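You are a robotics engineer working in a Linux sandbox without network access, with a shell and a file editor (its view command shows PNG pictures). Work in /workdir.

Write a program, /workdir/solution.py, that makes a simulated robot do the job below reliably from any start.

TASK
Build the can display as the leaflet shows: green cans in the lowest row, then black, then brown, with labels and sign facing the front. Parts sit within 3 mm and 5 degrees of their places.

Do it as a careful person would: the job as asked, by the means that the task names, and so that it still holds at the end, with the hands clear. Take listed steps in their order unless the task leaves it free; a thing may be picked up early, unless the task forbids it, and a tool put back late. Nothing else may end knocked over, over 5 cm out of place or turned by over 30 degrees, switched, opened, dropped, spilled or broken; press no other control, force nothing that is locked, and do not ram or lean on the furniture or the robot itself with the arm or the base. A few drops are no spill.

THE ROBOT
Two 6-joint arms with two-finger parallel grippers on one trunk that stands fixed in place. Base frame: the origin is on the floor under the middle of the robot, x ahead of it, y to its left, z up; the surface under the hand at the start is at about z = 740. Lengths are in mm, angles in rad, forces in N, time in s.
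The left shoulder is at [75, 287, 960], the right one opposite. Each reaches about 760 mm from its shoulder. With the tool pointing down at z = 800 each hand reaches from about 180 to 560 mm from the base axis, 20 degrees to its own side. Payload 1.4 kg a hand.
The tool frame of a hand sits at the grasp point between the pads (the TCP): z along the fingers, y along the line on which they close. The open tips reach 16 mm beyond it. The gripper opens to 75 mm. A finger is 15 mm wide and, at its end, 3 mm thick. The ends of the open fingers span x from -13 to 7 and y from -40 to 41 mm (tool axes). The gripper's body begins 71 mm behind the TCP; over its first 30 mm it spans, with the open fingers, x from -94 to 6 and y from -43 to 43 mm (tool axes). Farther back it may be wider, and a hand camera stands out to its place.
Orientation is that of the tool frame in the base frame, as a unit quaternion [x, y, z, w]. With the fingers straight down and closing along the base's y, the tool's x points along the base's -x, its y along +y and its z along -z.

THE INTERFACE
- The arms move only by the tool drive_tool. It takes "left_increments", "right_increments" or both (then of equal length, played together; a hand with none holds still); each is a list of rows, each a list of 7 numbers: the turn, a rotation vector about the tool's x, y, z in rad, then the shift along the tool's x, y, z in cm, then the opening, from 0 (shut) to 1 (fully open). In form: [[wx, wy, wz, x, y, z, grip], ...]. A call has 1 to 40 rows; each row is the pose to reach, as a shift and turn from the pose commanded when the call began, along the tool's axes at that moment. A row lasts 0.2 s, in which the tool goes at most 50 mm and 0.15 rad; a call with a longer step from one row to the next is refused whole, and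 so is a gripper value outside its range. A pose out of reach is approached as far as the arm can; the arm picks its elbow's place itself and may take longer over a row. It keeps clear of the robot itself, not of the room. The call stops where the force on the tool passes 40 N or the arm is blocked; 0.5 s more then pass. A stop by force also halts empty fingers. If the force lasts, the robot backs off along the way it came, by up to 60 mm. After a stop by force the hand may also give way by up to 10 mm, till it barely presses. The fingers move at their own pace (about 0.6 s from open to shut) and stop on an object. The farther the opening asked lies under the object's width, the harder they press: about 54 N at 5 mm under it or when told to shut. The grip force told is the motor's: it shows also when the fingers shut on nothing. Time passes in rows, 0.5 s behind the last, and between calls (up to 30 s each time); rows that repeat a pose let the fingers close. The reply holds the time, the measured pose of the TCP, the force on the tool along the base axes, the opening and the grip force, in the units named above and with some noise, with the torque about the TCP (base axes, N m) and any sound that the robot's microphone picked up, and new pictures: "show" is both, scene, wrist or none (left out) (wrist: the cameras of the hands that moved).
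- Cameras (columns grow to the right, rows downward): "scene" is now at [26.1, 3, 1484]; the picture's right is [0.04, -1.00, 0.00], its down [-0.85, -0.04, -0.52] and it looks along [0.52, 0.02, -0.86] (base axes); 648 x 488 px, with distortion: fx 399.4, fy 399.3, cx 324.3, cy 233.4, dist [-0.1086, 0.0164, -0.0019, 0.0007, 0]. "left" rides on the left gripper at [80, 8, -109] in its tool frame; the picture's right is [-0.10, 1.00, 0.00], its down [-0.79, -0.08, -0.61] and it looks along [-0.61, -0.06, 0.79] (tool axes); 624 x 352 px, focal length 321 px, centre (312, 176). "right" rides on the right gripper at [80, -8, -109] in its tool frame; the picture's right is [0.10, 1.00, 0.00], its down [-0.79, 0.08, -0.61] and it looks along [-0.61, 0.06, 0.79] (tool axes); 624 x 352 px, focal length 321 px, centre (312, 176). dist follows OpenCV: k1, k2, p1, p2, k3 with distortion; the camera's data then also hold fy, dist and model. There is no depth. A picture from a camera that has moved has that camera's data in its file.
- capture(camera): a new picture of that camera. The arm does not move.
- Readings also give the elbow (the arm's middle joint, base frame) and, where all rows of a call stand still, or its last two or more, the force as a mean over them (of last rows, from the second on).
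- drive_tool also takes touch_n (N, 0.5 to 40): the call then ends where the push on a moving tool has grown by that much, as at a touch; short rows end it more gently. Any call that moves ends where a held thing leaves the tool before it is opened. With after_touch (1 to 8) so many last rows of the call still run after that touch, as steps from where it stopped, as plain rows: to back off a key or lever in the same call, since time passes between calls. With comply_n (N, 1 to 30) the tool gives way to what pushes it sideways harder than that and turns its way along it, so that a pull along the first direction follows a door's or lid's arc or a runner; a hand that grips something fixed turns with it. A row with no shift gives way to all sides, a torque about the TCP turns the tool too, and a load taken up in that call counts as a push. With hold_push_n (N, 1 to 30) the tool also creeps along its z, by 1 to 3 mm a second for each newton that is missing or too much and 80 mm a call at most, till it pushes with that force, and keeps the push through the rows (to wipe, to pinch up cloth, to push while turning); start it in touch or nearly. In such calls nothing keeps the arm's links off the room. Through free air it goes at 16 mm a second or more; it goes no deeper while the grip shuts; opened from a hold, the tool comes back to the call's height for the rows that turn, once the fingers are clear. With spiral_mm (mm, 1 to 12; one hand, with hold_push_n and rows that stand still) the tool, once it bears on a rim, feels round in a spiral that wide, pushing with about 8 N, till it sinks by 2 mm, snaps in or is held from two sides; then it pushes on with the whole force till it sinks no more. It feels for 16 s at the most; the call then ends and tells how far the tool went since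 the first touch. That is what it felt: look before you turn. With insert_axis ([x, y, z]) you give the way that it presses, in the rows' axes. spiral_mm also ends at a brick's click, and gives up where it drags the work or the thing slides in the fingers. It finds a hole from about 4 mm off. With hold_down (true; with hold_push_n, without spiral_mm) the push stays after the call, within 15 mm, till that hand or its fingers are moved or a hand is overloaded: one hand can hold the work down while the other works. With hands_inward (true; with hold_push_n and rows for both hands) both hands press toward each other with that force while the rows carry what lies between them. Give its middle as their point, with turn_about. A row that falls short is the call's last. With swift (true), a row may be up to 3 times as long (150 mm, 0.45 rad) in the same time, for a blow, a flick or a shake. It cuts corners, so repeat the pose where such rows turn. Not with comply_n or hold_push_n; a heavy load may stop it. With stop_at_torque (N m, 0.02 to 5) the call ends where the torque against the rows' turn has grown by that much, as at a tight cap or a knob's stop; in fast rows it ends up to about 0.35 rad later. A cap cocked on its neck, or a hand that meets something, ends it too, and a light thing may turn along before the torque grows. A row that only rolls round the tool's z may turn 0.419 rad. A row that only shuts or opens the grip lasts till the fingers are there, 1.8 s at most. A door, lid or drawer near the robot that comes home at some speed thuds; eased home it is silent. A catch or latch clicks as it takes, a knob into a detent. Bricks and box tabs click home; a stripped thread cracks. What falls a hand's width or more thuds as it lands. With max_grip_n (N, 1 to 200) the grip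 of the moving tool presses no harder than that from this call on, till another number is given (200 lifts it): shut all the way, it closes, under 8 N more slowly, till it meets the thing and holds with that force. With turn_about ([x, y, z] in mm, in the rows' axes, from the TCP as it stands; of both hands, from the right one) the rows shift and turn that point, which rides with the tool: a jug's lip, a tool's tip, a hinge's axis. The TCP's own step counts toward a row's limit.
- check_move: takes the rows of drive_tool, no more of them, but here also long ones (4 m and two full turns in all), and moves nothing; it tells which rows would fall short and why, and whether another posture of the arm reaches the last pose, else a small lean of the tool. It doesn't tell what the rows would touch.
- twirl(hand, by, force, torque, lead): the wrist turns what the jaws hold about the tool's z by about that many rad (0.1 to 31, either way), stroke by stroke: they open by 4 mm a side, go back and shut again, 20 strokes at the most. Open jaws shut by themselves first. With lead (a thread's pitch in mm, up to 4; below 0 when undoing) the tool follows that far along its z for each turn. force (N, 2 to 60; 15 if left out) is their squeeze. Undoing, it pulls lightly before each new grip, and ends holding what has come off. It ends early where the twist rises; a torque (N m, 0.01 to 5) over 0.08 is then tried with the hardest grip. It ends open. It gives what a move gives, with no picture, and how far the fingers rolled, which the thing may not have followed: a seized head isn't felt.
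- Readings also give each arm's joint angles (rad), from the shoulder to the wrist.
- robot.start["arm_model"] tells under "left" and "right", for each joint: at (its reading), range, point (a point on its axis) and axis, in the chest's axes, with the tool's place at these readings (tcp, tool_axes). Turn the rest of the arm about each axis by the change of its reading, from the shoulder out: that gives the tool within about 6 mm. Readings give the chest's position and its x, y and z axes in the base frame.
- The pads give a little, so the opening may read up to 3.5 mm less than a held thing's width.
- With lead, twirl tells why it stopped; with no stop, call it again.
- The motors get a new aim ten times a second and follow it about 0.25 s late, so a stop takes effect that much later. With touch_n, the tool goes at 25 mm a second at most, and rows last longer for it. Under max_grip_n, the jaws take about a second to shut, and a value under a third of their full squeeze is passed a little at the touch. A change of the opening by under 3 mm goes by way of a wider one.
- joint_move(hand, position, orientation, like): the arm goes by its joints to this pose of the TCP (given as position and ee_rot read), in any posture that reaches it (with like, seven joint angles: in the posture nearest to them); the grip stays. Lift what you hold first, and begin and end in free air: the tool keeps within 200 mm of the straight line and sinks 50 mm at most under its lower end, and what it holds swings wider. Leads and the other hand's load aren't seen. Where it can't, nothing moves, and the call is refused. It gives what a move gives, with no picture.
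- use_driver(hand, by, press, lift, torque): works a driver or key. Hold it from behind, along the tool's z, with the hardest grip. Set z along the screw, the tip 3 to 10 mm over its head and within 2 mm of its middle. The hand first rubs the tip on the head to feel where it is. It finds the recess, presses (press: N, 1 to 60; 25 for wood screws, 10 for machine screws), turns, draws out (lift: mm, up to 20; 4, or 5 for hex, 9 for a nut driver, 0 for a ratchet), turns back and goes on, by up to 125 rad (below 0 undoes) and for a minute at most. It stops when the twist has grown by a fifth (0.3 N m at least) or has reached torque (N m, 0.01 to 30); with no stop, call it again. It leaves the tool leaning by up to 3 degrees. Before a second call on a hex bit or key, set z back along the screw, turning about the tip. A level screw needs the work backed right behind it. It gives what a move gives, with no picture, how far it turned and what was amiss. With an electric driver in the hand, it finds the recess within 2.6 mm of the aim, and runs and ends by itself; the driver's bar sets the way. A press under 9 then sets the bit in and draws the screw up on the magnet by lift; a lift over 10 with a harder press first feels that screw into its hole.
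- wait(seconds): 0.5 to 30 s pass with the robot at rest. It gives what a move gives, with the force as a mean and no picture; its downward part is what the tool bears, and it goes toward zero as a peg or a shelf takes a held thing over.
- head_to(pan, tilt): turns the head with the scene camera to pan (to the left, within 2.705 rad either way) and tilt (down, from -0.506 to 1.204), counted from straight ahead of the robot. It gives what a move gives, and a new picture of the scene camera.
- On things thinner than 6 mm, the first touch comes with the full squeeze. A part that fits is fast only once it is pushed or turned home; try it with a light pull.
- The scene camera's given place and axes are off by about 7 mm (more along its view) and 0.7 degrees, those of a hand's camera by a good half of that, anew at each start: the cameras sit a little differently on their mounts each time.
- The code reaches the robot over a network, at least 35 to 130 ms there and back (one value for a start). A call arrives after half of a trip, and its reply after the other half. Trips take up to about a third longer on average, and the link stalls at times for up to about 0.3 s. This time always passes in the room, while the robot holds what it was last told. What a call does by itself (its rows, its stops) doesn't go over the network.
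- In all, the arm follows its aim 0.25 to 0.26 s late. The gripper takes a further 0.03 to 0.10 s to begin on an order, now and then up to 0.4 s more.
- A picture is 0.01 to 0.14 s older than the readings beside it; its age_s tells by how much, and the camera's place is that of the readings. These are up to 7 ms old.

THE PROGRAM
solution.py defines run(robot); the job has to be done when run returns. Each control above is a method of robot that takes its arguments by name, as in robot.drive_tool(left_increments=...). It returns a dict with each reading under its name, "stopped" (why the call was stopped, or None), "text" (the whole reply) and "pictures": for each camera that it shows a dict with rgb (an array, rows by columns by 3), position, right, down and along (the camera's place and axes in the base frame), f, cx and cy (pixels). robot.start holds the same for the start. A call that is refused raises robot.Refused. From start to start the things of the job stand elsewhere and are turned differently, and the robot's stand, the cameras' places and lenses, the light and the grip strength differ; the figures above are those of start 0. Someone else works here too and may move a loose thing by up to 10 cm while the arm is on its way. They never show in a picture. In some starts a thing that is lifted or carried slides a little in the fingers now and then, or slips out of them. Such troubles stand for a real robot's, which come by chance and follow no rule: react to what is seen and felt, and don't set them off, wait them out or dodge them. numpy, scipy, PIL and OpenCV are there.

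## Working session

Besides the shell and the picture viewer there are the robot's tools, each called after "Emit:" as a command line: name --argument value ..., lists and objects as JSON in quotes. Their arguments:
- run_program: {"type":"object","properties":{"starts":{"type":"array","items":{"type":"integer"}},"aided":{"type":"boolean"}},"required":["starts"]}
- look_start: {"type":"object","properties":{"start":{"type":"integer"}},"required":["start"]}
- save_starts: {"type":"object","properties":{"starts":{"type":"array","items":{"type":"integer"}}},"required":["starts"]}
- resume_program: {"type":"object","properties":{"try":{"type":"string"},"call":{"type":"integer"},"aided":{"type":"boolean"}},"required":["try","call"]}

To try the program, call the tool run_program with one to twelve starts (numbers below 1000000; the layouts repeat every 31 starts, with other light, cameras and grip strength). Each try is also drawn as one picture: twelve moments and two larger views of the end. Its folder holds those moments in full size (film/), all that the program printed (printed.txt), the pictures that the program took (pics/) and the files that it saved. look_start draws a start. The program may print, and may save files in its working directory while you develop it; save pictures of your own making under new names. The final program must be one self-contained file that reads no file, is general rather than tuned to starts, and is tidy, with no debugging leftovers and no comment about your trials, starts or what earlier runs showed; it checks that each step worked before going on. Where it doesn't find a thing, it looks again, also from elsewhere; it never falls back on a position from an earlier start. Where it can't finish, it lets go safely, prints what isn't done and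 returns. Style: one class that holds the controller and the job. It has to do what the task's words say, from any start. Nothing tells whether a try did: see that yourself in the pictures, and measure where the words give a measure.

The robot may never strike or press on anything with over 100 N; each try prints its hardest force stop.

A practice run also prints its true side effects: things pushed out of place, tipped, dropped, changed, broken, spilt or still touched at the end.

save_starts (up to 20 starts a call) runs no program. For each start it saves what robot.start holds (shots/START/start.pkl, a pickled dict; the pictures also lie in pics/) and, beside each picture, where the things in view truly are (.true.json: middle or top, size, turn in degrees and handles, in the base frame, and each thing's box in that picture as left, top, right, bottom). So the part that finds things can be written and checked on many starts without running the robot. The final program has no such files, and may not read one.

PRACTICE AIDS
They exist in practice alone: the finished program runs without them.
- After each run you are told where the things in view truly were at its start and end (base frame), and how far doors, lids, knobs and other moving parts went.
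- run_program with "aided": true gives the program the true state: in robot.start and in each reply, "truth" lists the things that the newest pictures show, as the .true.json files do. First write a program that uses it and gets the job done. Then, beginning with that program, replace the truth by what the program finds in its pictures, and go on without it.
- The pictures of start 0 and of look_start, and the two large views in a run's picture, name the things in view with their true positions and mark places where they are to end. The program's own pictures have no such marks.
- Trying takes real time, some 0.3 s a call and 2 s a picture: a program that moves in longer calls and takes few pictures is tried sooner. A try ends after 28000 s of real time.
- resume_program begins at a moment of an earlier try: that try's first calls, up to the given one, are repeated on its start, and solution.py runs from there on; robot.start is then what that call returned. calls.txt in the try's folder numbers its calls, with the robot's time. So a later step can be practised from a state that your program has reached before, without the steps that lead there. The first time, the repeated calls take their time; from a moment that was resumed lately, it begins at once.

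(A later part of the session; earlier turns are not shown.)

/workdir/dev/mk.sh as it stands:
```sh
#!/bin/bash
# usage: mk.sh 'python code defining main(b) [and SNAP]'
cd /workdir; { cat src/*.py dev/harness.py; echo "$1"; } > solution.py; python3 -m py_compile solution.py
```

```bash
cd /workdir && cat src/d_vision.py src/d_words.py; cat dev/fake.py dev/mo.py dev/sub.py
```

```text
# ------------------------------------------------------------------ pictures

ORIENTATIONS = 8
EDGE_NOISE = 0.4


def make_view(picture):
    """A picture without distortion, its lens, and the camera's pose as the robot tells it."""
    image = picture['rgb'].astype(np.float32)
    focal = np.array([picture['f'], picture.get('fy', picture['f'])], float)
    centre = np.array([picture['cx'], picture['cy']]) - 0.5
    mask = np.ones(image.shape[:2], np.uint8)
    if picture.get('dist') is not None:
        lens = np.array([[focal[0], 0, centre[0]], [0, focal[1], centre[1]], [0, 0, 1]])
        wider, centre = lens + [[0, 0, 30], [0, 0, 30], [0, 0, 0]], centre + 30
        maps = cv2.initUndistortRectifyMap(lens, np.array(picture['dist'], float), None, wider,
                                           (image.shape[1] + 60, image.shape[0] + 60), cv2.CV_32FC1)
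        image = np.maximum(cv2.remap(image, *maps, cv2.INTER_CUBIC, borderMode=cv2.BORDER_REPLICATE), 0)
        mask = cv2.remap(mask, *maps, cv2.INTER_NEAREST)
    axes = Rotation.from_matrix(np.transpose([picture[key] for key in ('right', 'down', 'along')]))
    mask = cv2.erode(mask, np.ones((7, 7)), borderValue=0)
    return Record(image=image, mask=mask, focal=focal, centre=centre, maps={},
                  told=pose(picture['position'], axes.as_matrix()))


def project(view, points):
    """Pixels of points that are given in the camera's frame."""
    return points[..., :2] / np.maximum(points[..., 2:], 1) * view.focal + view.centre


def in_picture(view, points):
    pixels = np.round(project(view, points))
    height, width = view.mask.shape
    columns, rows = (np.clip(pixels[..., i], 0, size - 1).astype(int) for i, size in enumerate((width, height)))
    return (view.mask[rows, columns] > 0) & (points[..., Z] > 25)


def colours_at(view, pixels):
    grid = pixels.reshape(len(pixels), -1, 2).astype(np.float32)
    colours = cv2.remap(view.image, grid, None, cv2.INTER_CUBIC, borderMode=cv2.BORDER_REPLICATE)
    return colours.reshape(pixels.shape[:-1] + (3,))


def mask_own_hand(view, mount, opening):
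    """Blanks the fingers and the palm in the picture of the hand's own camera."""
    palm = [(x, y, -69) for x in (-100, 9) for y in (-58, 58)]
    tip = [(9, 0, TIP), (9, 1.5, TIP), (-6, 0, TIP), (9, 6.5, -14), (-30, 0, -14), (9, 0, -14)]
    root = [(9, 0, -14), (9, 6.5, -14), (-30, 0, -14), (9.5, 29, -69), (-75, 0, -69), (9.5, 0, -69)]
    pieces = [(np.array(piece) + EY * opening / 2) * (1, side, 1) for piece in (tip, root) for side in (1, -1)]
    for piece in pieces + [palm]:
        hull = cv2.convexHull(np.round(project(view, apply(inverse(mount), piece))).astype(np.int32))
        cv2.fillConvexPoly(view.mask, hull, 0)
        cv2.polylines(view.mask, [hull], True, 0, 9)


def edge_maps(image, mask, blur):
    """For each orientation, how much more edge there is near a pixel than round about."""
    smooth = cv2.GaussianBlur(np.log(image + 20), (0, 0), 0.8)
    dx, dy = cv2.Sobel(smooth, -1, 1, 0) / 8, cv2.Sobel(smooth, -1, 0, 1) / 8
    xx, xy, yy = (np.einsum('ijk,ijk->ij', a, b) for a, b in ((dx, dx), (dx, dy), (dy, dy)))
    maps = []
    for angle in np.arange(ORIENTATIONS) * np.pi / ORIENTATIONS:
        c, s = np.float32(np.cos(angle)), np.float32(np.sin(angle))
        across = np.maximum(c * c * xx + 2 * c * s * xy + s * s * yy, 0)
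        strength = np.clip((np.sqrt(across) - np.sqrt(np.maximum(xx + yy - across, 0))) / 0.06, 0, 1) * mask
        maps.append(cv2.GaussianBlur(strength, (0, 0), blur) - cv2.blur(strength, (int(4 * blur) * 2 + 1,) * 2))
    return np.array(maps)


def rim_maps(image, mask, blur):
    """For each direction, how much a pale face ends that way near a pixel."""
    pale = cv2.GaussianBlur(np.log(image[..., 2] + 20), (0, 0), 0.6)
    dx, dy = cv2.Sobel(pale, -1, 1, 0) / 8, cv2.Sobel(pale, -1, 0, 1) / 8
    maps = []
    for angle in np.arange(2 * ORIENTATIONS) * np.pi / ORIENTATIONS:
        c, s = np.float32(np.cos(angle)), np.float32(np.sin(angle))
        maps.append(cv2.GaussianBlur(np.tanh(-(c * dx + s * dy) / 0.2) * mask, (0, 0), blur / 2))
    return np.array(maps)


def orientation_of(normals, count=ORIENTATIONS):
    return np.round(np.arctan2(normals[..., 1], normals[..., 0]) / np.pi * ORIENTATIONS).astype(int) % count


def edge_pixels(view, edges, t):
    """Where edge samples fall in the picture: pixels, normals, and the pixels' rates per nudge of t."""
    points = apply(t, edges[:, 0])
    lens = np.zeros((len(edges), 2, 3))
    lens[:, 0, 0] = lens[:, 1, 1] = 1
    lens[:, :, 2] = -points[:, :2] / points[:, 2:]
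    lens = lens * view.focal[:, None] / points[:, 2, None, None] @ t[:3, :3]
    along = unit(np.einsum('nij,nj->ni', lens, edges[:, 1]))
    rates = np.concatenate([lens, np.cross(edges[:, None, 0], lens)], axis=2)
    return project(view, points), along[:, ::-1] * (-1, 1), rates


def find_edges(view, pixels, normals, darker, reach):
    """How far along each normal the likeliest edge lies, and whether there is one."""
    steps = np.arange(-reach - 1, reach + 1.1, 0.5)
    lines = pixels[:, None] + steps[:, None] * normals[:, None]
    along = normals[:, None, ::-1] * (1.5, -1.5)
    before, middle, after = (colours_at(view, lines + k * along) for k in (-1, 0, 1))
    profile = (before + middle + after) / 3
    change = profile[:, 2:] - profile[:, :-2]
    slope = norm(change) / np.sqrt(3)
    centre = slope[:, 1:-1]
    peaks = (centre >= slope[:, :-2]) & (centre > slope[:, 2:]) & (centre > 2.5 + 0.012 * profile[:, 2:-2].mean(axis=2))
    peaks &= change[:, 1:-1].sum(axis=2) * darker[:, None] <= 0
    peaks &= centre > 0.5 * norm(after - before)[:, 2:-2]
    merit = peaks * np.minimum(centre, 25) * np.exp(-0.5 * (steps[2:-2] / (0.6 * reach)) ** 2)
    rows, best = np.arange(len(pixels)), merit.argmax(axis=1)
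    a, b, c = (slope[rows, best + k] for k in range(3))
    return steps[best + 2] + 0.25 * (a - c) / np.minimum(a - 2 * b + c, -1e-6), merit[rows, best] > 0


def refine(view, edges, expected, covariance, guess):
    """Draws a pose onto the picture's edges. Gives it with its information and share of hits."""
    prior, t = inverse(covariance), guess
    for reach in (4.0, 3.0, 2.0, 2.0):
        pixels, normals, rates = edge_pixels(view, edges, t)
        rates = np.einsum('ni,nij->nj', normals, rates)
        darker = (rates[:, :3] * edges[:, 4]).sum(axis=1)
        gaps, found = find_edges(view, pixels, normals, darker, reach)
        step, drift = np.zeros(6), offset(expected, t)
        for _ in range(3):
            rest = gaps - rates @ step
            weights = found / (1 + (rest / (0.3 * reach)) ** 2) ** 2 / EDGE_NOISE ** 2 / max(2, len(edges) / 30)
            information, pull = rates.T @ (rates * weights[:, None]), rates.T @ (weights * gaps)
            step = np.linalg.solve(information + prior, pull - prior @ drift)
        seen = t @ nudge(np.linalg.solve(information + 0.05 * prior, pull - 0.05 * prior @ drift))
        t = t @ nudge(step)
    drift = offset(expected, t)
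    share = np.mean(found * np.exp(-0.5 * ((gaps - rates @ step) / 0.7) ** 2))
    return Record(pose=t, seen=seen, information=information, share=share, surprise=drift @ prior @ drift)


def rough_guesses(view, edges, expected, covariance, random):
    """The few poses, out of all that the covariance allows, under which the edges fit best."""
    edges = edges[::len(edges) // 150 + 1]
    pixels, normals, rates = edge_pixels(view, edges, expected)
    root = np.linalg.cholesky(covariance)
    across = np.einsum('ni,nij->nj', normals, rates) @ root
    _, sizes, modes = np.linalg.svd(across / np.sqrt(len(edges)), full_matrices=False)
    if sizes[0] < 0.9:
        return [expected]
    blur = 1.2 if sizes[0] < 6 else 2.4
    if blur not in view.maps:
        view.maps[blur] = edge_maps(view.image, view.mask, blur)
    maps, kinds = view.maps[blur], orientation_of(normals)
    moves = (rates @ root @ modes.T).reshape(-1, 6).T.astype(np.float32)

    def merits(trials):
        at = (trials.astype(np.float32) @ moves).reshape(len(trials), -1, 2) + (pixels + 0.5).astype(np.float32)
        at = np.clip(at.astype(np.int32), 0, np.array(maps.shape[:0:-1], np.int32) - 1)
        return maps[kinds, at[..., 1], at[..., 0]].mean(axis=1) - 0.002 * (trials ** 2).sum(axis=1)

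    count = int(np.clip(12 * np.prod(1 + 1.5 * sizes / blur), 300, 30000))
    trials = random.normal(0, 1.4, (count, 6)) * (sizes > 0.3)
    trials[0] = 0
    trials = trials[np.argsort(-merits(trials))[:24]]
    for scale in (2.0, 1.2, 0.7, 0.4):
        steps = random.normal(size=(len(trials), 30, 6)) * np.minimum(0.6, scale * blur / (sizes + 1e-6)) * (sizes > 0.3)
        steps[:, 0] = 0
        near = trials[:, None] + steps
        trials = near[np.arange(len(near)), merits(near.reshape(-1, 6)).reshape(len(near), -1).argmax(axis=1)]
    chosen = []
    for trial in trials[np.argsort(-merits(trials))]:
        if len(chosen) < 4 and all(norm((trial - other) * sizes) > 2 for other in chosen):
            chosen.append(trial)
    return [expected @ nudge(root @ modes.T @ trial) for trial in chosen]


def match(view, edges, expected, covariance, random):
    """The best fit of the edges near the expected pose; 'lead' is its margin over another fit."""
    fits = [refine(view, edges, expected, covariance, guess)
            for guess in rough_guesses(view, edges, expected, covariance, random)]
    for fit in fits:
        fit.merit = fit.share - 0.006 * fit.surprise
    best = max(fits, key=lambda fit: fit.merit)
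    pixels, normals, _ = edge_pixels(view, edges, best.pose)
    best.lead = 1.0
    for fit in fits:
        apart = ((project(view, apply(fit.pose, edges[:, 0])) - pixels) * normals).sum(axis=1)
        if np.sqrt(np.mean(apart ** 2)) > 2:
            best.lead = min(best.lead, best.merit - fit.merit)
    return best


def from_above(view, camera, height, low, high, step):
    """The picture laid out on a level plane: columns go along x, rows along y. Also its mask."""
    to_camera = inverse(camera)
    lens = np.array([[view.focal[0], 0, view.centre[0]], [0, view.focal[1], view.centre[1]], [0, 0, 1]])
    warp = lens @ np.c_[to_camera[:3, :2] * step, apply(to_camera, (*low, height))]
    size = tuple(int(n) for n in (np.asarray(high) - low) / step)
    image, mask = (cv2.warpPerspective(layer, warp, size, flags=cv2.WARP_INVERSE_MAP | cv2.INTER_LINEAR)
                   for layer in (view.image, view.mask))
    depth = warp[2, 0] * np.arange(size[0]) + warp[2, 1] * np.arange(size[1])[:, None] + warp[2, 2]
    return image, cv2.erode(mask * (depth > 25), np.ones((3, 3)))


def candidates(view, camera, shape, floor, low, high, count):
    """The likeliest upright poses of a shape whose middle lies in a rectangle, by its top edges."""
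    step, rim = 2.5, 72
    edges = shape.edges[(shape.edges[:, 2:4, Z].max(axis=1) > 0.9) & (np.abs(shape.edges[:, 1, Z]) < 0.1)]
    edges = np.vstack([edges[::len(edges) // 160 + 1]] + [
        edge((x + way * radius, -2, z + height / 2), (x + way * radius, 2, z + height / 2), (EZ, -way * EX), step=0.5)
        for x, z, height, radius in shape.pegs for way in (1, -1)])
    kinds = orientation_of(edges[:, 1])
    weights = np.bincount(kinds)[kinds] ** -0.6
    low = np.array(low, float)
    make_maps = rim_maps if shape.pale else edge_maps
    maps = {z: make_maps(*from_above(view, camera, floor + z, low - rim * step, np.add(high, rim * step), step), 1.2)
            for z in set(np.round(edges[:, 0, Z]))}
    rows, columns = (size - 2 * rim for size in next(iter(maps.values())).shape[1:])
    shade = np.log(from_above(view, camera, floor + BASE_TOP, low - rim * step, np.add(high, rim * step), step)[0][..., 0] + 20)
    shade = np.minimum(cv2.morphologyEx(shade, cv2.MORPH_BLACKHAT, np.ones((7, 7))), 0.7) / 70
    yaws = [0.0] if shape.round else np.arange(0, 180 if shape.symmetric else 360, 2.5) * RAD
    merit, best_yaw = np.full((rows, columns), -1e3, np.float32), np.zeros((rows, columns))
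    for yaw in yaws:
        turned = edges @ spin(Z, yaw)[:3, :3].T
        total = np.zeros_like(merit)
        cells = np.round(turned[:, 0, :2] / step).astype(int) + rim
        kinds = orientation_of(turned[:, 2] + turned[:, 3], 2 * ORIENTATIONS)
        for (x, y), z, kind, weight in zip(cells, np.round(edges[:, 0, Z]), kinds, weights / weights.sum()):
            total += np.float32(weight) * maps[z][kind % len(maps[z]), y:y + rows, x:x + columns]
        for x, y, _ in np.round(apply(spin(Z, yaw), np.reshape(shape.slits, (-1, 3))) / step).astype(int) + rim:
            total += shade[y:y + rows, x:x + columns]
        best_yaw[total > merit] = yaw
        merit = np.maximum(merit, total)
    ys, xs = np.nonzero(merit == cv2.dilate(merit, np.ones((7, 7))))
    order = np.argsort(-merit[ys, xs])[:count]
    return [(flat(*(low + step * np.array([x, y])), best_yaw[y, x], floor), merit[y, x])
            for y, x in zip(ys[order], xs[order])]


# ------------------------------------------------------------------ print: labels, strip and sign

LABEL_HEIGHTS = np.arange(8.0, 49.0, 2.0)
LABEL_NORMALS = -spin(Z, np.arange(360) * RAD)[:, :3, Y]
# Patches of the label: from and to degrees right of its front, from and to height, how fully covered.
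LABEL_INK = ((-82, -73, 3, 52, 0.5), (70, 79, 3, 52, 0.5), (-29, 52, 34, 45, 0.3), (-28, -23, 34, 47, 0.9),
             (-13, -8, 34, 45, 0.9), (-1, 4, 34, 45, 0.9), (11, 16, 34, 45, 0.9), (24, 29, 34, 45, 0.9),
             (35, 39, 34, 39, 0.8), (46, 51, 34, 45, 0.9), (-31, 57, 22, 26, 0.35), (-31, 10, 9, 12, 0.25),
             (29, 60, 9, 12, 0.25), (-59, -57, 22, 42, 0.25), (-43, -41, 22, 42, 0.25), (-54, -46, 9, 20, 0.15))
LABEL_WHITE = ((-152, -101, 10, 46, 0.8), (92, 137, 12, 43, 1.0), (99, 130, 21, 38, 0.3))
# The channel that shows the print best, and how bright paper and ink are in it.
LABEL_TONES = {'green': (0, 0.55, 0.15), 'black': (2, 0.25, 0.9), 'brown': (2, 0.35, 0.8)}


def label_picture(colour):
    _, paper, ink = LABEL_TONES[colour]
    picture = np.full((len(LABEL_HEIGHTS), 360), paper)
    for patches, tone in ((LABEL_INK, ink), (LABEL_WHITE, 1.0)):
        for left, right, low, high, cover in patches:
            rows = (LABEL_HEIGHTS >= low) & (LABEL_HEIGHTS <= high)
            picture[np.ix_(rows, np.arange(left, right + 1))] = paper + cover * (tone - paper)
    return gaussian_filter(picture, (0.5, 1.5), mode=('nearest', 'wrap'))


def detail_of(picture, weights):
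    """An unrolled can without its shading."""
    picture = np.log(picture)
    mean, total = (gaussian_filter(a, (3, 14), mode=('nearest', 'wrap')) for a in (picture * weights, weights))
    return picture - mean / (total + 1e-6)


def label_match(colours, weights, colour):
    """How well an unrolled can fits the label, for each degree that the can may be turned by."""
    def correlate(a, b):
        return np.fft.irfft((np.fft.rfft(a) * np.conj(np.fft.rfft(b))).sum(axis=0))

    seen = detail_of(colours[..., LABEL_TONES[colour][0]], weights)
    model = detail_of(label_picture(colour), np.ones_like(weights))
    return correlate(seen * weights, model) / np.sqrt(
        ((seen ** 2 * weights).sum() + 1) * (correlate(weights, model ** 2) + 0.01 * weights.sum()))


def label_tones(colours, weights, turn):
    """How green and how brown a can is: by its paper, and by the print's contrast in red and blue."""
    picture = np.roll(label_picture('black'), turn, axis=1)
    paper = (gaussian_filter(picture, (0.7, 3), mode=('nearest', 'wrap')) < 0.3) & (weights > 0)
    red, green, blue = np.log(np.median(colours[paper if paper.any() else weights > 0], axis=0))
    model = detail_of(picture, weights) * weights
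    in_red, in_blue = (abs((detail_of(colours[..., channel], weights) * model).sum()) for channel in (0, 2))
    return np.array([green - red, 1.5 * red - blue - 1.5 * min(in_red / (in_blue + 1e-6), 1.0)])


def lead_of(scores):
    """The best of 360 scores, in degrees, and by how much it beats those of other turns."""
    best = int(scores.argmax())
    return best, scores[best] - np.roll(scores, -best)[14:-14].max()


# ------------------------------------------------------------------ the room

LEAFLET_HALF, LEAFLET_HEIGHT = 216.0, 380.0
TRUNK = [((-300, -420, 0), (155, 420, 890)), ((-300, -90, 0), (90, 90, 1600))]


def find_room(view, camera):
    """The x of the table's front edge, the y of its left edge and the leaflet's foot, if it shows."""
    step, low = 2.5, np.array([100.0, -400.0])
    image, mask = from_above(view, camera, TABLE, low, (1000, 750), step)
    xs, ys = (low[i] + step * np.arange(size) for i, size in enumerate(image.shape[1::-1]))
    warmth = np.log(image[..., 0] + 10) - np.log(image[..., 2] + 10)
    middle_x, middle_y = (xs > 320) & (xs < 620), (ys > 0) & (ys < 400)
    wood = (warmth > 0.6 * np.median(warmth[middle_y][:, middle_x])) & (mask > 0)
    front = xs[(xs < 400) & (wood[middle_y].mean(axis=0) < 0.45)].max(initial=150.0) + 8
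    left = ys[(ys > 300) & (wood[:, (xs > 280) & (xs < 820)].mean(axis=1) < 0.2)].min(initial=750.0)
    grid = np.stack([*np.meshgrid(*[step * np.arange(-104, 105)] * 2), np.zeros((209, 209))], axis=-1)
    best, leaflet = 0.55, None
    for yaw in np.arange(-24, 25, 2) * RAD:
        behind, beside = np.moveaxis(apply(spin(Z, -yaw), grid)[..., :2], -1, 0)
        sheet = (behind > 0) & (behind < 25) & (np.abs(beside) < LEAFLET_HALF)
        round_it = (behind > -15) & (behind < 25) & (np.abs(beside) < LEAFLET_HALF + 20) & ~sheet
        merit = cv2.filter2D(wood.astype(np.float32), -1, round_it / round_it.sum() - sheet / sheet.sum())
        merit *= (xs > 500) & (xs < 830)
        row, column = np.unravel_index(merit.argmax(), merit.shape)
        if merit[row, column] > best:
            best, leaflet = merit[row, column], flat(xs[column], ys[row], yaw)
    return front, left, leaflet
exec(open('/workdir/dev/h.py').read())
import traceback
ALL=pickle.load(open('dev/layouts.pkl','rb')); ROOMS=pickle.load(open('dev/rooms.pkl','rb')); COL={'corn':'green','hot':'black','sweet pepper':'brown'}
def nm(p): return '%s%d'%(p.shape.kind[:2],p.number)
class Fk(DisplayBuilder):
    def __init__(s,n):
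        R=Record(start=pickle.load(open('shots/%d/start.pkl'%n,'rb'))); super().__init__(R); s.log=[]; s.rows=0; s.looks=0; s.target=None
        s.covariance*=0.001
        for k,t,name in truth_parts(ALL[n]):
            sh=SHAPES[k]; p=Record(number=len(s.parts),shape=sh,parent=None,pose=t,lost=False,slot=s.allot(np.zeros(6)),place=None,front=1.0,tones=[],label=np.zeros(360),share=1,hits=5,misses=0,col=([v for a,v in COL.items() if a in name]+[None])[0]); s.parts.append(p)
        s.base,=s.of_kind('base'); global find_room; find_room=lambda v,c:ROOMS[n]
        s.map_room(Record(parent=None,pose=shift(),slot=s.head.slot))
        for h in s.hands:
            tool = shift(240, 360 * h.side, 1080) @ spin(Z, 0.3 * h.side) @ spin(Y, -0.6) @ DOWN; h.joints=h.aim=s.joints_for(h,tool)[0]
    def colour_of(s,p): return p.col
    def look(s,c): s.looks+=1; return Record(seen=[p.number for p in s.parts],missed=[])
    def aims_for(s,h,path,wrench=None): return path
    def follow(s,h,path,free=True,**k): s.drive(h,np.array(path))
    def drive(s,h,aims,grips=None,**k):
        s.rows+=len(aims)+3; h.joints=h.aim=np.clip(aims[-1],*h.arm.limits.T)
        if grips: h.grip=grips[-1]; h.opening=h.grip if h.grip>0 else s.target
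    def reach_for(s,h,p,g):
        s.target=GRASPS[p.shape.kind].widths[g]; s.log.append('%s:%s/%.0f'%(h.name[0].upper(),nm(p),180-tilt_of(GRASPS[p.shape.kind].tools[g])/RAD)); super().reach_for(h,p,g)
    def shunt(s,p,spot): s.log.append('[shunt(%.0f,%.0f)>(%.0f,%.0f)'%(*s.where(p)[:2,3],*spot[:2,3])); super().shunt(p,spot); s.log[-1]+=']'
    def drag(s,h,g,way): s.log.append('drag(%.0f,%.0f,%.0f)'%(*way[-1][:2,3],yaw_of(way[-1])/RAD)); super().drag(h,g,way)
    def insert(s,h,pl,flip):
        super().insert(h,pl,flip)
    def miss(s,p,pl):
        m=super().miss(p,pl); return (0,0) if m[0]<8 else m
    def plan(s,p,goals,for_good):
        r=super().plan(p,goals,for_good); s.cost=r[0]; return r
    def pick(s,h,p,g,*a): super().pick(h,p,g,*a); s.log[-1]+='$%.0f'%s.plan_cost
    def plan(s,p,goals,for_good):
        r=super().plan(p,goals,for_good); p.cost=r[0]; return r
    @property
    def plan_cost(s): return [h.held for h in s.hands if h.held is not None][0].cost
def print_(*a): B.log.append('!'+' '.join(map(str,a[1:]))+'!')
def top(b,k=.45):
    im=np.full((int(700*k),int(1300*k),3),255,np.uint8)
    def P(p): return np.round(np.c_[650-p[:,1],850-p[:,0]]*k).astype(np.int32)
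    def sol(S,c):
        for t,h,r in S:
            if r: cv2.circle(im,tuple(P(t[None,:3,3])[0].tolist()),int(h[0]*k),c,1)
            else: cv2.polylines(im,[P(apply(t,[(h[0]*a,h[1]*c_,0) for a,c_ in((1,1),(1,-1),(-1,-1),(-1,1))]))],True,c,1)
    sol(b.in_room(b.room.solids+b.room.rest),(150,150,150)); cv2.polylines(im,[P(np.array([(b.room.front,-700),(b.room.front,b.room.left),(900,b.room.left)]))],False,(200,150,100),1)
    for p in b.parts: sol(b.solids([p]),{'can':(0,150,0),'base':(0,0,255)}.get(p.shape.kind,(200,0,0)))
    return im
if __name__=='__main__':
  upto=int(sys.argv[1]); ims=[]; _p=print
  for n in (map(int,sys.argv[2:]) if len(sys.argv)>2 else range(31)):
    B=b=Fk(n); t0=time.time(); print=print_; i0=top(b)
    try:
        b.persist(b.set_base)
        for pl in b.places[:upto]: b.log.append('|'); b.persist(b.fill,pl)
        r='OK'
    except Exception as e: r='FAIL '+(str(e) if isinstance(e,RuntimeError) else traceback.format_exc())
    print=_p; L=[x for i,x in enumerate(b.log) if i==0 or x!=b.log[i-1]]
    print(n,r,'%.0fs cpu, %d s, %d looks:'%(time.time()-t0,b.rows*.2,b.looks),*L,flush=True); im=top(b); cv2.putText(im,str(n),(5,20),0,.7,(0,0,0),2); ims.append(im)
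  montage(ims,3 if len(ims)<13 else 4,'dev/a%s.png'%(sys.argv[2] if len(sys.argv)>2 else ''))
import sys,glob,cv2,numpy as np
# mo.py run cols scale n1 n2 ... (a-b ranges)
d='/workdir/runs/'+sys.argv[1]; cols=int(sys.argv[2]); k=float(sys.argv[3]); F={int(f[-8:-4]):f for f in glob.glob(d+'/v*.jpg')}; sel=[]
for a in sys.argv[4:]:
    lo,hi=(a.split('-')*2)[:2] if '-' not in a else a.split('-'); sel+=[F[n] for n in sorted(F) if int(lo)<=n<=int(hi)]
ims=[]
for f in sel:
    im=cv2.imread(f)
    if im.shape[0]>600: n=im[:32,:90].copy(); im=im[130:658,60:996].copy(); im[:32,:90]=n
    ims.append(cv2.resize(im,None,fx=k,fy=k,interpolation=cv2.INTER_AREA))
while len(ims)%cols: ims.append(ims[0]*0)
cv2.imwrite('/workdir/dev/a.png',np.vstack([np.hstack(ims[i:i+cols]) for i in range(0,len(ims),cols)]))
def sub(f,a,b,n=1):
    f='/workdir/src/'+f if '/' not in f else f
    s=open(f).read(); assert s.count(a)>=1,(f,a); assert n==0 or s.count(a)==n,(f,a,s.count(a)); open(f,'w').write(s.replace(a,b))
```

View /workdir/start0/pics/000_scene.png

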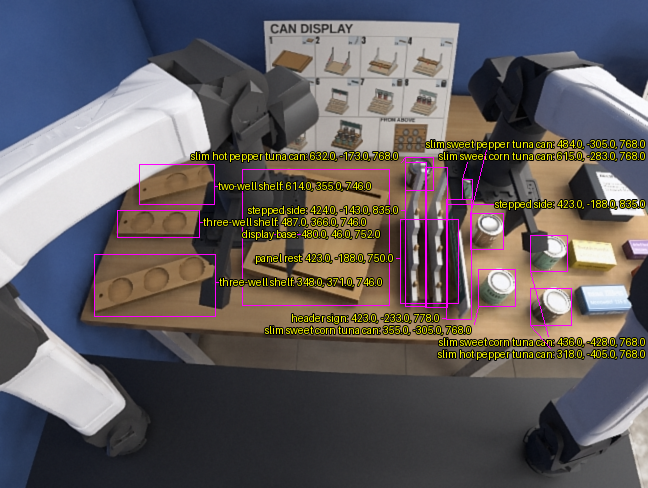

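```bash
cd /workdir && dev/mk.sh "ATTEMPTS=3
def main(b):
    b.survey(); b.persist(b.set_base); [b.persist(b.fill,p) for p in b.places[:2]]" && echo ok
```

```text
ok
```

Emit:
run_program --starts '[1,4,6,7]' --aided true

```text
start 1: the program ran to its end; ended at 122 s after 71 calls; force stops 0; side effects: none; picture: runs/017_start1/film.png
truly, at the start (base frame, mm): display base middle [380.0, -2.0, 752.0], turned -90.0 degrees; stepped side middle [523.0, -192.0, 835.0], turned 2.0 degrees; stepped side middle [525.0, -237.0, 835.0], turned 2.0 degrees; three-well shelf middle [326.0, 309.0, 746.0], turned -91.0 degrees; slim sweet corn tuna can middle [345.0, -257.0, 768.0], turned -143.0 degrees; slim sweet corn tuna can middle [388.0, -437.0, 768.0], turned -65.0 degrees; slim sweet corn tuna can middle [610.0, -350.0, 768.0], turned -18.0 degrees; three-well shelf middle [419.0, 303.0, 746.0], turned -94.0 degrees; slim hot pepper tuna can middle [283.0, -469.0, 768.0], turned -145.0 degrees; slim hot pepper tuna can middle [487.0, -353.0, 768.0], turned -47.0 degrees; slim hot pepper tuna can middle [556.0, -447.0, 768.0], turned -128.0 degrees; two-well shelf middle [552.0, 295.0, 746.0], turned -81.0 degrees; slim sweet pepper tuna can middle [398.0, -354.0, 768.0], turned -29.0 degrees; slim sweet pepper tuna can middle [471.0, -437.0, 768.0], turned -125.0 degrees; header sign middle [527.0, -282.0, 778.0], turned -178.0 degrees; tuna fillet tin middle [290.0, -580.0, 753.0], turned -87.0 degrees
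truly, at the end (base frame, mm): display base middle [380.0, -2.0, 752.0], turned -90.0 degrees; stepped side middle [527.0, -192.0, 847.0], turned 2.0 degrees; stepped side middle [523.0, -229.0, 835.0], turned 4.0 degrees; three-well shelf middle [326.0, 309.0, 746.0], turned -91.0 degrees; slim sweet corn tuna can middle [345.0, -257.0, 768.0], turned -143.0 degrees; slim sweet corn tuna can middle [388.0, -437.0, 768.0], turned -65.0 degrees; slim sweet corn tuna can middle [610.0, -350.0, 768.0], turned -18.0 degrees; three-well shelf middle [419.0, 303.0, 746.0], turned -94.0 degrees; slim hot pepper tuna can middle [283.0, -469.0, 768.0], turned -145.0 degrees; slim hot pepper tuna can middle [487.0, -353.0, 768.0], turned -47.0 degrees; slim hot pepper tuna can middle [556.0, -447.0, 768.0], turned -128.0 degrees; two-well shelf middle [552.0, 295.0, 746.0], turned -81.0 degrees; slim sweet pepper tuna can middle [398.0, -354.0, 768.0], turned -29.0 degrees; slim sweet pepper tuna can middle [471.0, -437.0, 768.0], turned -125.0 degrees; header sign middle [526.0, -271.0, 778.0], turned -176.0 degrees; panel rest middle [523.0, -229.0, 750.0], turned -86.0 degrees
[63] Setback: the right arm cannot reach that far
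[70] Setback: no side is within reach
[71] Setback: no side is within reach
:
  File "solution.py", line 2115, in run
    try: main(b)
         ~~~~^^^
  File "solution.py", line 2120, in main
    b.survey(); b.persist(b.set_base); [b.persist(b.fill,p) for p in b.places[:2]]
                                        ~~~~~~~~~^^^^^^^^^^
  File "solution.py", line 2069, in persist
    s.snap(); s.say('STEP',a[0].name if a else step.__name__); super().persist(step,*a)
                                                               ~~~~~~~~~~~~~~~^^^^^^^^^
  File "solution.py", line 2006, in persist
    raise RuntimeError('too many attempts')
RuntimeError: too many attempts

calls 71 t 121.3 placed 0

start 4: the program ran to its end; ended at 307 s after 223 calls; force stops 0; side effects: none; picture: runs/017_start4/film.png
truly, at the start (base frame, mm): display base middle [496.0, 87.0, 752.0], turned -95.0 degrees; stepped side middle [495.0, -90.0, 835.0], turned 1.0 degrees; stepped side middle [496.0, -135.0, 835.0], turned 1.0 degrees; three-well shelf middle [369.0, 389.0, 746.0], turned -98.0 degrees; slim sweet corn tuna can middle [316.0, -223.0, 768.0], turned -122.0 degrees; slim sweet corn tuna can middle [425.0, -343.0, 768.0], turned -87.0 degrees; slim sweet corn tuna can middle [729.0, -232.0, 768.0], turned -57.0 degrees; three-well shelf middle [469.0, 406.0, 746.0], turned -88.0 degrees; slim hot pepper tuna can middle [348.0, -377.0, 768.0], turned 168.0 degrees; slim hot pepper tuna can middle [571.0, -257.0, 768.0], turned -77.0 degrees; slim hot pepper tuna can middle [655.0, -348.0, 768.0], turned -118.0 degrees; two-well shelf middle [560.0, 391.0, 746.0], turned -90.0 degrees; slim sweet pepper tuna can middle [418.0, -259.0, 768.0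], turned -50.0 degrees; slim sweet pepper tuna can middle [525.0, -355.0, 768.0], turned -147.0 degrees; header sign middle [497.0, -180.0, 778.0], turned -179.0 degrees; tuna fillet tin middle [340.0, -480.0, 753.0], turned -87.0 degrees
truly, at the end (base frame, mm): display base middle [373.0, 75.0, 752.0], turned -91.0 degrees; stepped side middle [375.0, 190.0, 838.0], turned -1.0 degrees; stepped side middle [501.0, -182.0, 833.0], turned 1.0 degrees; three-well shelf middle [369.0, 389.0, 746.0], turned -98.0 degrees; slim sweet corn tuna can middle [316.0, -223.0, 768.0], turned -122.0 degrees; slim sweet corn tuna can middle [425.0, -343.0, 768.0], turned -87.0 degrees; slim sweet corn tuna can middle [729.0, -232.0, 768.0], turned -57.0 degrees; three-well shelf middle [469.0, 406.0, 746.0], turned -88.0 degrees; slim hot pepper tuna can middle [348.0, -377.0, 768.0], turned 168.0 degrees; slim hot pepper tuna can middle [571.0, -257.0, 768.0], turned -77.0 degrees; slim hot pepper tuna can middle [655.0, -348.0, 768.0], turned -118.0 degrees; two-well shelf middle [560.0, 391.0, 746.0], turned -90.0 degrees; slim sweet pepper tuna can middle [418.0, -259.0, 768.0], turned -50.0 degrees; slim sweet pepper tuna can middle [525.0, -355.0, 768.0], turned -147.0 degrees; header sign middle [495.0, -170.0, 778.0], turned -179.0 degrees; panel rest middle [494.0, -122.0, 750.0], turned -89.0 degrees
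[202] Setback: the right side did not go in
[222] Setback: a side was not where it had been
[223] Setback: no side is within reach
:
  File "solution.py", line 2115, in run
    try: main(b)
         ~~~~^^^
  File "solution.py", line 2120, in main
    b.survey(); b.persist(b.set_base); [b.persist(b.fill,p) for p in b.places[:2]]
                                        ~~~~~~~~~^^^^^^^^^^
  File "solution.py", line 2069, in persist
    s.snap(); s.say('STEP',a[0].name if a else step.__name__); super().persist(step,*a)
                                                               ~~~~~~~~~~~~~~~^^^^^^^^^
  File "solution.py", line 2006, in persist
    raise RuntimeError('too many attempts')
RuntimeError: too many attempts

calls 223 t 302.9 placed 1

start 6: the program ran to its end; ended at 157 s after 106 calls; force stops 0; side effects: none; picture: runs/017_start6/film.png
truly, at the start (base frame, mm): display base middle [378.0, 50.0, 752.0], turned -85.0 degrees; stepped side middle [435.0, -140.0, 835.0], turned 0.0 degrees; stepped side middle [435.0, -185.0, 835.0], turned 0.0 degrees; three-well shelf middle [299.0, 351.0, 746.0], turned 95.0 degrees; slim sweet corn tuna can middle [305.0, -305.0, 768.0], turned -125.0 degrees; slim sweet corn tuna can middle [390.0, -424.0, 768.0], turned -83.0 degrees; slim sweet corn tuna can middle [657.0, -297.0, 768.0], turned -25.0 degrees; three-well shelf middle [452.0, 340.0, 746.0], turned -91.0 degrees; slim hot pepper tuna can middle [305.0, -401.0, 768.0], turned -56.0 degrees; slim hot pepper tuna can middle [487.0, -309.0, 768.0], turned -15.0 degrees; slim hot pepper tuna can middle [654.0, -382.0, 768.0], turned -110.0 degrees; two-well shelf middle [650.0, 352.0, 746.0], turned -86.0 degrees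; slim sweet pepper tuna can middle [388.0, -305.0, 768.0], turned -45.0 degrees; slim sweet pepper tuna can middle [512.0, -387.0, 768.0], turned -126.0 degrees; header sign middle [435.0, -230.0, 778.0], turned -180.0 degrees; tuna fillet tin middle [290.0, -530.0, 753.0], turned -87.0 degrees
truly, at the end (base frame, mm): display base middle [350.0, 24.0, 752.0], turned -90.0 degrees; stepped side middle [435.0, -140.0, 835.0], turned 0.0 degrees; stepped side middle [435.0, -185.0, 835.0], turned 0.0 degrees; three-well shelf middle [263.0, 388.0, 746.0], turned 82.0 degrees; slim sweet corn tuna can middle [305.0, -305.0, 768.0], turned -125.0 degrees; slim sweet corn tuna can middle [657.0, -297.0, 768.0], turned -25.0 degrees; three-well shelf middle [444.0, 391.0, 746.0], turned -96.0 degrees; slim hot pepper tuna can middle [305.0, -401.0, 768.0], turned -56.0 degrees; slim hot pepper tuna can middle [487.0, -309.0, 768.0], turned -15.0 degrees; slim hot pepper tuna can middle [654.0, -382.0, 768.0], turned -110.0 degrees; two-well shelf middle [650.0, 352.0, 746.0], turned -86.0 degrees; slim sweet pepper tuna can middle [512.0, -387.0, 768.0], turned -126.0 degrees; header sign middle [435.0, -230.0, 778.0], turned -180.0 degrees; panel rest middle [435.0, -185.0, 750.0], turned -90.0 degrees; can display leaflet middle [720.0, -16.0, 873.0], turned -85.0 degrees
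[53] Setback: the right arm stopped: stopped in row 7 (right hand): the held thing left the tool; the commanded pose is now the measured one
most recent call last):
  File "solution.py", line 2115, in run
    try: main(b)
         ~~~~^^^
  File "solution.py", line 2120, in main
    b.survey(); b.persist(b.set_base); [b.persist(b.fill,p) for p in b.places[:2]]
                ~~~~~~~~~^^^^^^^^^^^^
  File "solution.py", line 2069, in persist
    s.snap(); s.say('STEP',a[0].name if a else step.__name__); super().persist(step,*a)
                                                               ~~~~~~~~~~~~~~~^^^^^^^^^
  File "solution.py", line 2006, in persist
    raise RuntimeError('too many attempts')
RuntimeError: too many attempts

calls 106 t 156.7 placed 0

start 7: the program ran to its end; ended at 160 s after 88 calls; force stops 0; side effects: none; picture: runs/017_start7/film.png
truly, at the start (base frame, mm): display base middle [344.0, 6.0, 752.0], turned -89.0 degrees; stepped side middle [362.0, -184.0, 835.0], turned 4.0 degrees; stepped side middle [365.0, -229.0, 835.0], turned 4.0 degrees; three-well shelf middle [234.0, 312.0, 746.0], turned -89.0 degrees; slim sweet corn tuna can middle [235.0, -366.0, 768.0], turned -88.0 degrees; slim sweet corn tuna can middle [334.0, -461.0, 768.0], turned -61.0 degrees; slim sweet corn tuna can middle [558.0, -311.0, 768.0], turned -47.0 degrees; three-well shelf middle [353.0, 324.0, 746.0], turned -90.0 degrees; slim hot pepper tuna can middle [214.0, -474.0, 768.0], turned 5.0 degrees; slim hot pepper tuna can middle [438.0, -349.0, 768.0], turned -49.0 degrees; slim hot pepper tuna can middle [571.0, -417.0, 768.0], turned -125.0 degrees; two-well shelf middle [464.0, 308.0, 746.0], turned -92.0 degrees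; slim sweet pepper tuna can middle [331.0, -366.0, 768.0], turned -40.0 degrees; slim sweet pepper tuna can middle [430.0, -451.0, 768.0], turned -113.0 degrees; header sign middle [368.0, -274.0, 778.0], turned -176.0 degrees; panel rest middle [365.0, -229.0, 750.0], turned -86.0 degrees
truly, at the end (base frame, mm): display base middle [344.0, 6.0, 752.0], turned -89.0 degrees; stepped side middle [359.0, -184.0, 835.0], turned 5.0 degrees; stepped side middle [365.0, -229.0, 835.0], turned 4.0 degrees; three-well shelf middle [234.0, 312.0, 746.0], turned -89.0 degrees; slim sweet corn tuna can middle [235.0, -366.0, 768.0], turned -88.0 degrees; slim sweet corn tuna can middle [334.0, -461.0, 768.0], turned -61.0 degrees; slim sweet corn tuna can middle [558.0, -311.0, 768.0], turned -47.0 degrees; three-well shelf middle [353.0, 324.0, 746.0], turned -90.0 degrees; slim hot pepper tuna can middle [214.0, -474.0, 768.0], turned 5.0 degrees; slim hot pepper tuna can middle [438.0, -349.0, 768.0], turned -49.0 degrees; slim hot pepper tuna can middle [571.0, -417.0, 768.0], turned -125.0 degrees; two-well shelf middle [464.0, 308.0, 746.0], turned -92.0 degrees; slim sweet pepper tuna can middle [331.0, -366.0, 768.0], turned -40.0 degrees; header sign middle [369.0, -274.0, 778.0], turned -176.0 degrees; panel rest middle [365.0, -229.0, 750.0], turned -86.0 degrees; can display leaflet middle [676.0, 62.0, 873.0], turned -102.0 degrees
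[80] Setback: the right arm cannot reach that far
[87] Setback: no side is within reach
[88] Setback: no side is within reach
:
  File "solution.py", line 2115, in run
    try: main(b)
         ~~~~^^^
  File "solution.py", line 2120, in main
    b.survey(); b.persist(b.set_base); [b.persist(b.fill,p) for p in b.places[:2]]
                                        ~~~~~~~~~^^^^^^^^^^
  File "solution.py", line 2069, in persist
    s.snap(); s.say('STEP',a[0].name if a else step.__name__); super().persist(step,*a)
                                                               ~~~~~~~~~~~~~~~^^^^^^^^^
  File "solution.py", line 2006, in persist
    raise RuntimeError('too many attempts')
RuntimeError: too many attempts

calls 88 t 158.9 placed 0
```

```bash
cd /workdir && for s in 1 4 7; do echo == $s; sed -n '/STEP left side/,$p' runs/017_start$s/log.txt | grep -v '^ \|^Trace\|^Runtime' | cut -c1-200; done
```

```text
== 1
[30 63s] STEP left side
[31 63s]   look scene 8 seen; can14*0.13/0.03/1 can13*0.28/1.00/2 can12*0.14/0.06/10
[31 63s]  reach right side4 est [ 525.7 -191.1  748. ] yaw 2.5 tilt 0.1 TRUE [523.0, -192.0, 835.0] 2.0 0 z[748.0, 923.0] grasp 3 [33.  0. 70.] tilt 35
[34 70s]   look right 4 seen;
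[37 74s]   shut 8.3 off [-3.6 -0.7 -0.2] [-0.1 -0.7 -0.1]
[39 75s]   look right 4 seen; side4:0.78/1.00/1
[39 75s]  insert left side
[41 80s]   look right 3 seen; side4:0.74/1.00/5
[42 80s]   look scene 8 seen; sign6*0.28/0.27/15 can11*0.29/1.00/0 can12*0.30/0.07/22
[44 82s]   look right 3 seen; side4:0.76/1.00/1
[45 83s]   settle 1 4.1 [0.9 0.2 0.1] [ 0.   0.2 -0.1]
[47 90s]   look right 4 seen; side4:0.73/1.00/0
[48 90s]   look scene 12 seen; side5*0.41/1.00/2 side4:0.77/1.00/2
[48 90s]   miss side4 18.3 1.8 [ 4.4  5.3 13.9] [ 0.8 -1.7  0. ]  [380.0, 117.0, 854.0] 0.0 1 z[765.0, 942.0]
[50 94s]   look right 4 seen; side4:0.79/1.00/0
[51 94s]   look scene 12 seen; side5*0.42/1.00/2 sign6*0.38/0.06/6 side4:0.69/1.00/3
[53 96s]   look right 3 seen; side4:0.76/0.06/1
[57 100s]   settle 4 1.9 [1.3 0.1 0.6] [-0.1  0.3 -0.1]
[59 107s]   look right 4 seen; side4:0.75/1.00/0
[60 107s]   look scene 12 seen; side5*0.43/1.00/2 sign6*0.46/1.00/5 side4:0.59/1.00/4
[60 107s]   miss side4 9.9 0.6 [1.  0.9 9.3] [ 0.5  0.2 -0.1]  [378.0, 112.0, 849.0] 0.0 2 z[758.0, 940.0]
[62 111s]   look right 4 seen; side4:0.78/1.00/0
[63 111s]   look scene 12 seen; side5*0.38/1.00/1 sign6*0.31/0.18/5 side4:0.71/1.00/1
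[63 111s] PRINT Setback: the right arm cannot reach that far
[65 116s]   look right 4 seen; side4:0.73/1.00/5
[69 121s]   look right 4 seen;
[69 121s]  let go side4 est [ 529.1 -184.8  760.3] yaw 2.7 tilt 0.7 TRUE [527.0, -192.0, 847.0] 2.0 0 z[760.0, 935.0]
[70 121s]   look scene 13 seen;
[70 121s] PRINT Setback: no side is within reach
[71 121s]   look scene 13 seen;
[71 121s] PRINT Setback: no side is within reach
[71 121s] Traceback (most recent call last):

== 4
[78 104s] STEP left side
[79 104s]   look scene 14 seen;
[79 104s]  reach left side4 est [ 490.  -101.6  748. ] yaw 0.7 tilt 0.1 TRUE [495.0, -90.0, 835.0] 1.0 0 z[748.0, 923.0] grasp 4 [33.  0. 70.] tilt 40
[82 111s]   look left 6 seen;
[87 116s]   settle 4 4.2 [6.2 2.2 3.2] [-0.5  0.3  0.4]
[88 116s]   look left 6 seen;
[93 120s]   settle 4 5.0 [4.7 1.  2.2] [-0.5  0.5  0.5]
[96 124s]   shut 8.4 off [ 3.3 -0.6  3.1] [-0.   0.2 -0.1]
[98 126s]   look left 6 seen; side4:0.82/1.00/1
[98 126s]  insert left side
[100 130s]   look left 5 seen; side4:0.76/1.00/2
[101 130s]   look scene 13 seen; side4*0.38/1.00/0
[103 132s]   look left 6 seen; side4:0.82/1.00/0
[107 135s]   settle 4 3.8 [-0.3 -0.   0.5] [-0.   0.1  0.1]
[109 142s]   look left 6 seen; side4:0.79/1.00/1
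[110 142s]   look scene 13 seen; side4*0.36/1.00/4
[110 142s]   miss side4 5.8 1.2 [ 2.1 -0.8  0.5] [-0.3  1.1  0.1]  [376.0, 190.0, 840.0] -1.0 1 z[751.0, 928.0]
[112 146s]   look left 6 seen; side4:0.74/1.00/1
[113 146s]   look scene 13 seen; side4*0.40/1.00/3
[115 148s]   look left 6 seen; side4:0.77/1.00/0
[119 152s]   settle 4 3.0 [-3.  -0.6 -0.1] [ 0.1 -0.6 -0.1]
[121 159s]   look left 6 seen; side4:0.86/1.00/0
[122 159s]   look scene 13 seen; side4*0.32/1.00/4
[122 159s]   miss side4 3.0 0.5 [ 2.7 -1.   0.1] [ 0.2 -0.4 -0. ]  [375.0, 189.0, 839.0] -1.0 1 z[751.0, 926.0]
[125 163s]   look left 5 seen; side4*0.76/0.03/0
[125 163s]  let go side4 est [372.8 178.4 750. ] yaw -1.1 tilt 0.4 TRUE [375.0, 190.0, 838.0] -1.0 0 z[751.0, 926.0]
[125 163s]   miss side4 3.0 0.5 [ 2.7 -1.   0.1] [ 0.2 -0.4 -0. ]  [375.0, 190.0, 838.0] -1.0 0 z[751.0, 926.0]
[127 165s]   look left 8 seen;
[127 165s]   miss side4 3.1 0.9 [ 2.1 -0.5  0.6] [-0.  -0.9 -0. ]  [375.0, 190.0, 838.0] -1.0 0 z[751.0, 926.0]
[129 167s]   look left 8 seen;
[129 167s]   miss side4 2.5 0.5 [ 0.8 -0.5  0.2] [0.1 0.5 0. ]  [375.0, 190.0, 838.0] -1.0 0 z[751.0, 926.0]
[129 167s] STEP right side
[130 167s]   look scene 13 seen; shor3*0.31/0.04/8
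[130 167s]  reach right side5 est [ 490.5 -146.6  748. ] yaw 0.6 tilt 0.1 TRUE [496.0, -135.0, 835.0] 1.0 0 z[748.0, 923.0] grasp 3 [33.  0. 70.] tilt 35
[134 177s]   look right 5 seen;
[137 181s]   shut 8.4 off [-0.8  4.  -0.1] [-1.  -0.4  0.1]
[139 182s]   look right 4 seen; side5:0.75/0.07/1
[139 182s]  insert right side
[141 186s]   look right 5 seen; side5:0.69/0.10/7
[142 186s]   look scene 10 seen; side5:0.55/1.00/6
[144 188s]   look right 6 seen; side5:0.69/1.00/1
[148 192s]   settle 4 6.5 [ 1.9 -1.8 -0.4] [0.3 0.3 0.1]
[150 198s]   look right 6 seen; side5:0.66/1.00/0
[151 198s]   look scene 9 seen; can13*0.47/0.12/2
[151 198s]   miss side5 6.6 1.4 [4.7 1.2 2.1] [-0.2 -1.4 -0.3]  [372.0, -39.0, 841.0] -1.0 1 z[753.0, 929.0]
[153 202s]   look right 6 seen; side5:0.68/1.00/0
[154 202s]   look scene 9 seen;
[156 204s]   look right 7 seen; side5:0.70/1.00/0
[160 208s]   settle 4 2.4 [ 0.9 -0.4 -0.4] [ 0.3  0.3 -0.5]
[162 214s]   look right 6 seen; side5:0.66/1.00/0
[163 214s]   look scene 9 seen; can13*0.39/0.05/0
[163 214s]   miss side5 6.1 1.4 [4.5 1.3 1.5] [ 0.  -1.4 -0.3]  [372.0, -40.0, 840.0] -1.0 1 z[751.0, 929.0]
[165 218s]   look right 6 seen; side5:0.70/1.00/0
[166 218s]   look scene 9 seen;
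[168 220s]   look right 7 seen; side5:0.74/1.00/0
[172 224s]   settle 4 2.6 [ 2.  -1.4  1.1] [0.2 0.4 0.1]
[174 230s]   look right 6 seen; side5:0.67/1.00/0
[175 230s]   look scene 9 seen; can13*0.39/0.01/2
[175 230s]   miss side5 5.9 1.4 [4.5 1.2 1.3] [ 0.1 -1.4 -0.5]  [372.0, -40.0, 840.0] -1.0 1 z[751.0, 928.0]
[177 234s]   look right 7 seen; side5:0.69/1.00/0
[178 234s]   look scene 9 seen;
[180 237s]   look right 7 seen; side5:0.66/1.00/0
[184 240s]   settle 4 1.6 [ 1.5 -0.8  0.4] [ 0.3  0.2 -0. ]
[186 247s]   look right 6 seen; side5:0.68/1.00/0
[187 247s]   look scene 9 seen; can13*0.36/1.00/0
[187 247s]   miss side5 5.2 1.2 [4.  1.1 1.3] [-0.1 -1.1 -0.5]  [372.0, -39.0, 840.0] -1.0 1 z[751.0, 928.0]
[189 250s]   look right 6 seen; side5:0.71/1.00/0
[190 250s]   look scene 9 seen;
[192 253s]   look right 7 seen; side5:0.70/1.00/0
[196 256s]   settle 4 4.2 [-0.4  1.2 -0.5] [-0.1 -0.2 -0.1]
[198 263s]   look right 6 seen; side5:0.67/1.00/2
[199 263s]   look scene 9 seen; can13*0.46/1.00/0
[199 263s]   miss side5 19.5 1.1 [ 7.1  7.3 15.1] [ 0.4 -0.9 -0.3]  [374.0, -34.0, 854.0] -1.0 1 z[765.0, 942.0]
[201 267s]   look right 7 seen; side5:0.69/1.00/0
[202 267s]   look scene 9 seen;
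[202 267s] PRINT Setback: the right side did not go in
[204 270s]   look right 5 seen; side5:0.69/1.00/1
[208 275s]   look right 2 seen; side5*0.22/0.05/5 sign6*0.23/0.16/10 can14*0.41/1.00/1
[208 275s]  let go side5 est [ 498.7 -144.3  758. ] yaw 0.5 tilt 1.5 TRUE [501.0, -182.0, 833.0] 1.0 32 z[757.0, 910.0]
[209 275s]   look scene 11 seen;
[209 275s]  reach right side5 est [ 498.8 -144.3  758. ] yaw 0.5 tilt 1.5 TRUE [501.0, -182.0, 833.0] 1.0 32 z[757.0, 909.0] grasp 3 [33.  0. 70.] tilt 35
[212 279s]   look right 2 seen; side5*0.33/0.06/15 sign6*0.16/0.03/7 can14*0.37/1.00/2
[214 284s]   look scene 13 seen; side5*0.24/0.03/9 sign6*0.48/1.00/1
[216 290s]   look right 5 seen; side5*0.19/0.04/8 sign6*0.25/0.05/0
[218 292s]   look right 5 seen; side5*0.26/0.02/10 sign6*0.28/0.06/0
[220 297s]   look scene 13 seen; side5*0.22/0.03/2 sign6*0.47/0.20/1
[222 303s]   look right 5 seen; side5*0.29/0.05/4 sign6*0.30/0.01/0
[222 303s] PRINT Setback: a side was not where it had been
[223 303s]   look scene 12 seen; side5*0.33/1.00/1
[223 303s] PRINT Setback: no side is within reach
[223 303s] Traceback (most recent call last):

== 7
[41 93s] STEP left side
[42 93s]   look scene 15 seen;
[42 93s]  reach right side4 est [ 358.5 -189.5  748.1] yaw 3.5 tilt 0.1 TRUE [362.0, -184.0, 835.0] 4.0 0 z[748.0, 923.0] grasp 3 [33.  0. 70.] tilt 35
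[46 105s]   look right 7 seen;
[50 109s]   settle 3 2.2 [-0.8  0.7 -0.4] [ 0.2 -0.3  0.4]
[51 109s]   look right 7 seen;
[54 113s]   shut 8.4 off [-1.3  0.7  0.4] [-0.3 -0.3 -0.2]
[56 114s]   look right 6 seen; side4:0.70/0.11/5
[56 114s]  insert left side
[58 119s]   look right 3 seen; side4:0.78/1.00/1
[59 119s]   look scene 8 seen; side5*0.20/1.00/0 can14*0.34/0.08/4 sign6*0.39/1.00/2 can13*0.09/1.00/7
[61 121s]   look right 3 seen; side4:0.81/1.00/0
[62 122s]   settle 1 5.5 [ 0.1  0.  -0.4] [ 0.  -0.1 -0.1]
[64 128s]   look right 4 seen; side4:0.75/1.00/1
[65 128s]   look scene 12 seen; side5*0.33/1.00/0 sign6*0.32/0.16/3 side4:0.67/1.00/1
[65 128s]   miss side4 6.5 1.5 [4.4 0.9 2.3] [ 0.5 -1.3 -0.5]  [343.0, 121.0, 841.0] 1.0 1 z[752.0, 930.0]
[67 132s]   look right 4 seen; side4:0.72/0.07/0
[68 132s]   look scene 12 seen; side5*0.17/1.00/0 sign6*0.06/0.02/3 side4:0.72/1.00/3
[70 135s]   look right 3 seen; side4:0.74/1.00/0
[74 138s]   settle 4 2.2 [-0.7 -2.1  1. ] [ 0.3 -0.   0. ]
[76 145s]   look right 4 seen; side4:0.75/1.00/0
[77 145s]   look scene 12 seen; side5*0.33/1.00/0 sign6*0.30/0.17/3 side4:0.78/1.00/2
[77 145s]   miss side4 6.1 2.0 [4.5 1.5 0.4] [ 0.5 -1.9 -0.3]  [342.0, 121.0, 839.0] 1.0 1 z[751.0, 927.0]
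[79 148s]   look right 3 seen; side4:0.74/1.00/0
[80 148s]   look scene 12 seen; side5*0.10/0.04/1 sign6*0.01/0.00/0 side4:0.78/1.00/2
[80 148s] PRINT Setback: the right arm cannot reach that far
[82 154s]   look right 7 seen; side4:0.75/1.00/0
[86 159s]   look right 6 seen; side4*0.65/0.04/1
[86 159s]  let go side4 est [ 360.9 -189.3  747.9] yaw 3.9 tilt 0.7 TRUE [359.0, -184.0, 835.0] 5.0 0 z[748.0, 923.0]
[87 159s]   look scene 10 seen;
[87 159s] PRINT Setback: no side is within reach
[88 159s]   look scene 10 seen;
[88 159s] PRINT Setback: no side is within reach
[88 159s] Traceback (most recent call last):
```

```bash
cd /workdir && python3 dev/mo.py 017_start4 2 0.85 134 139 141 144 150 151
```

```text
(no output)
```

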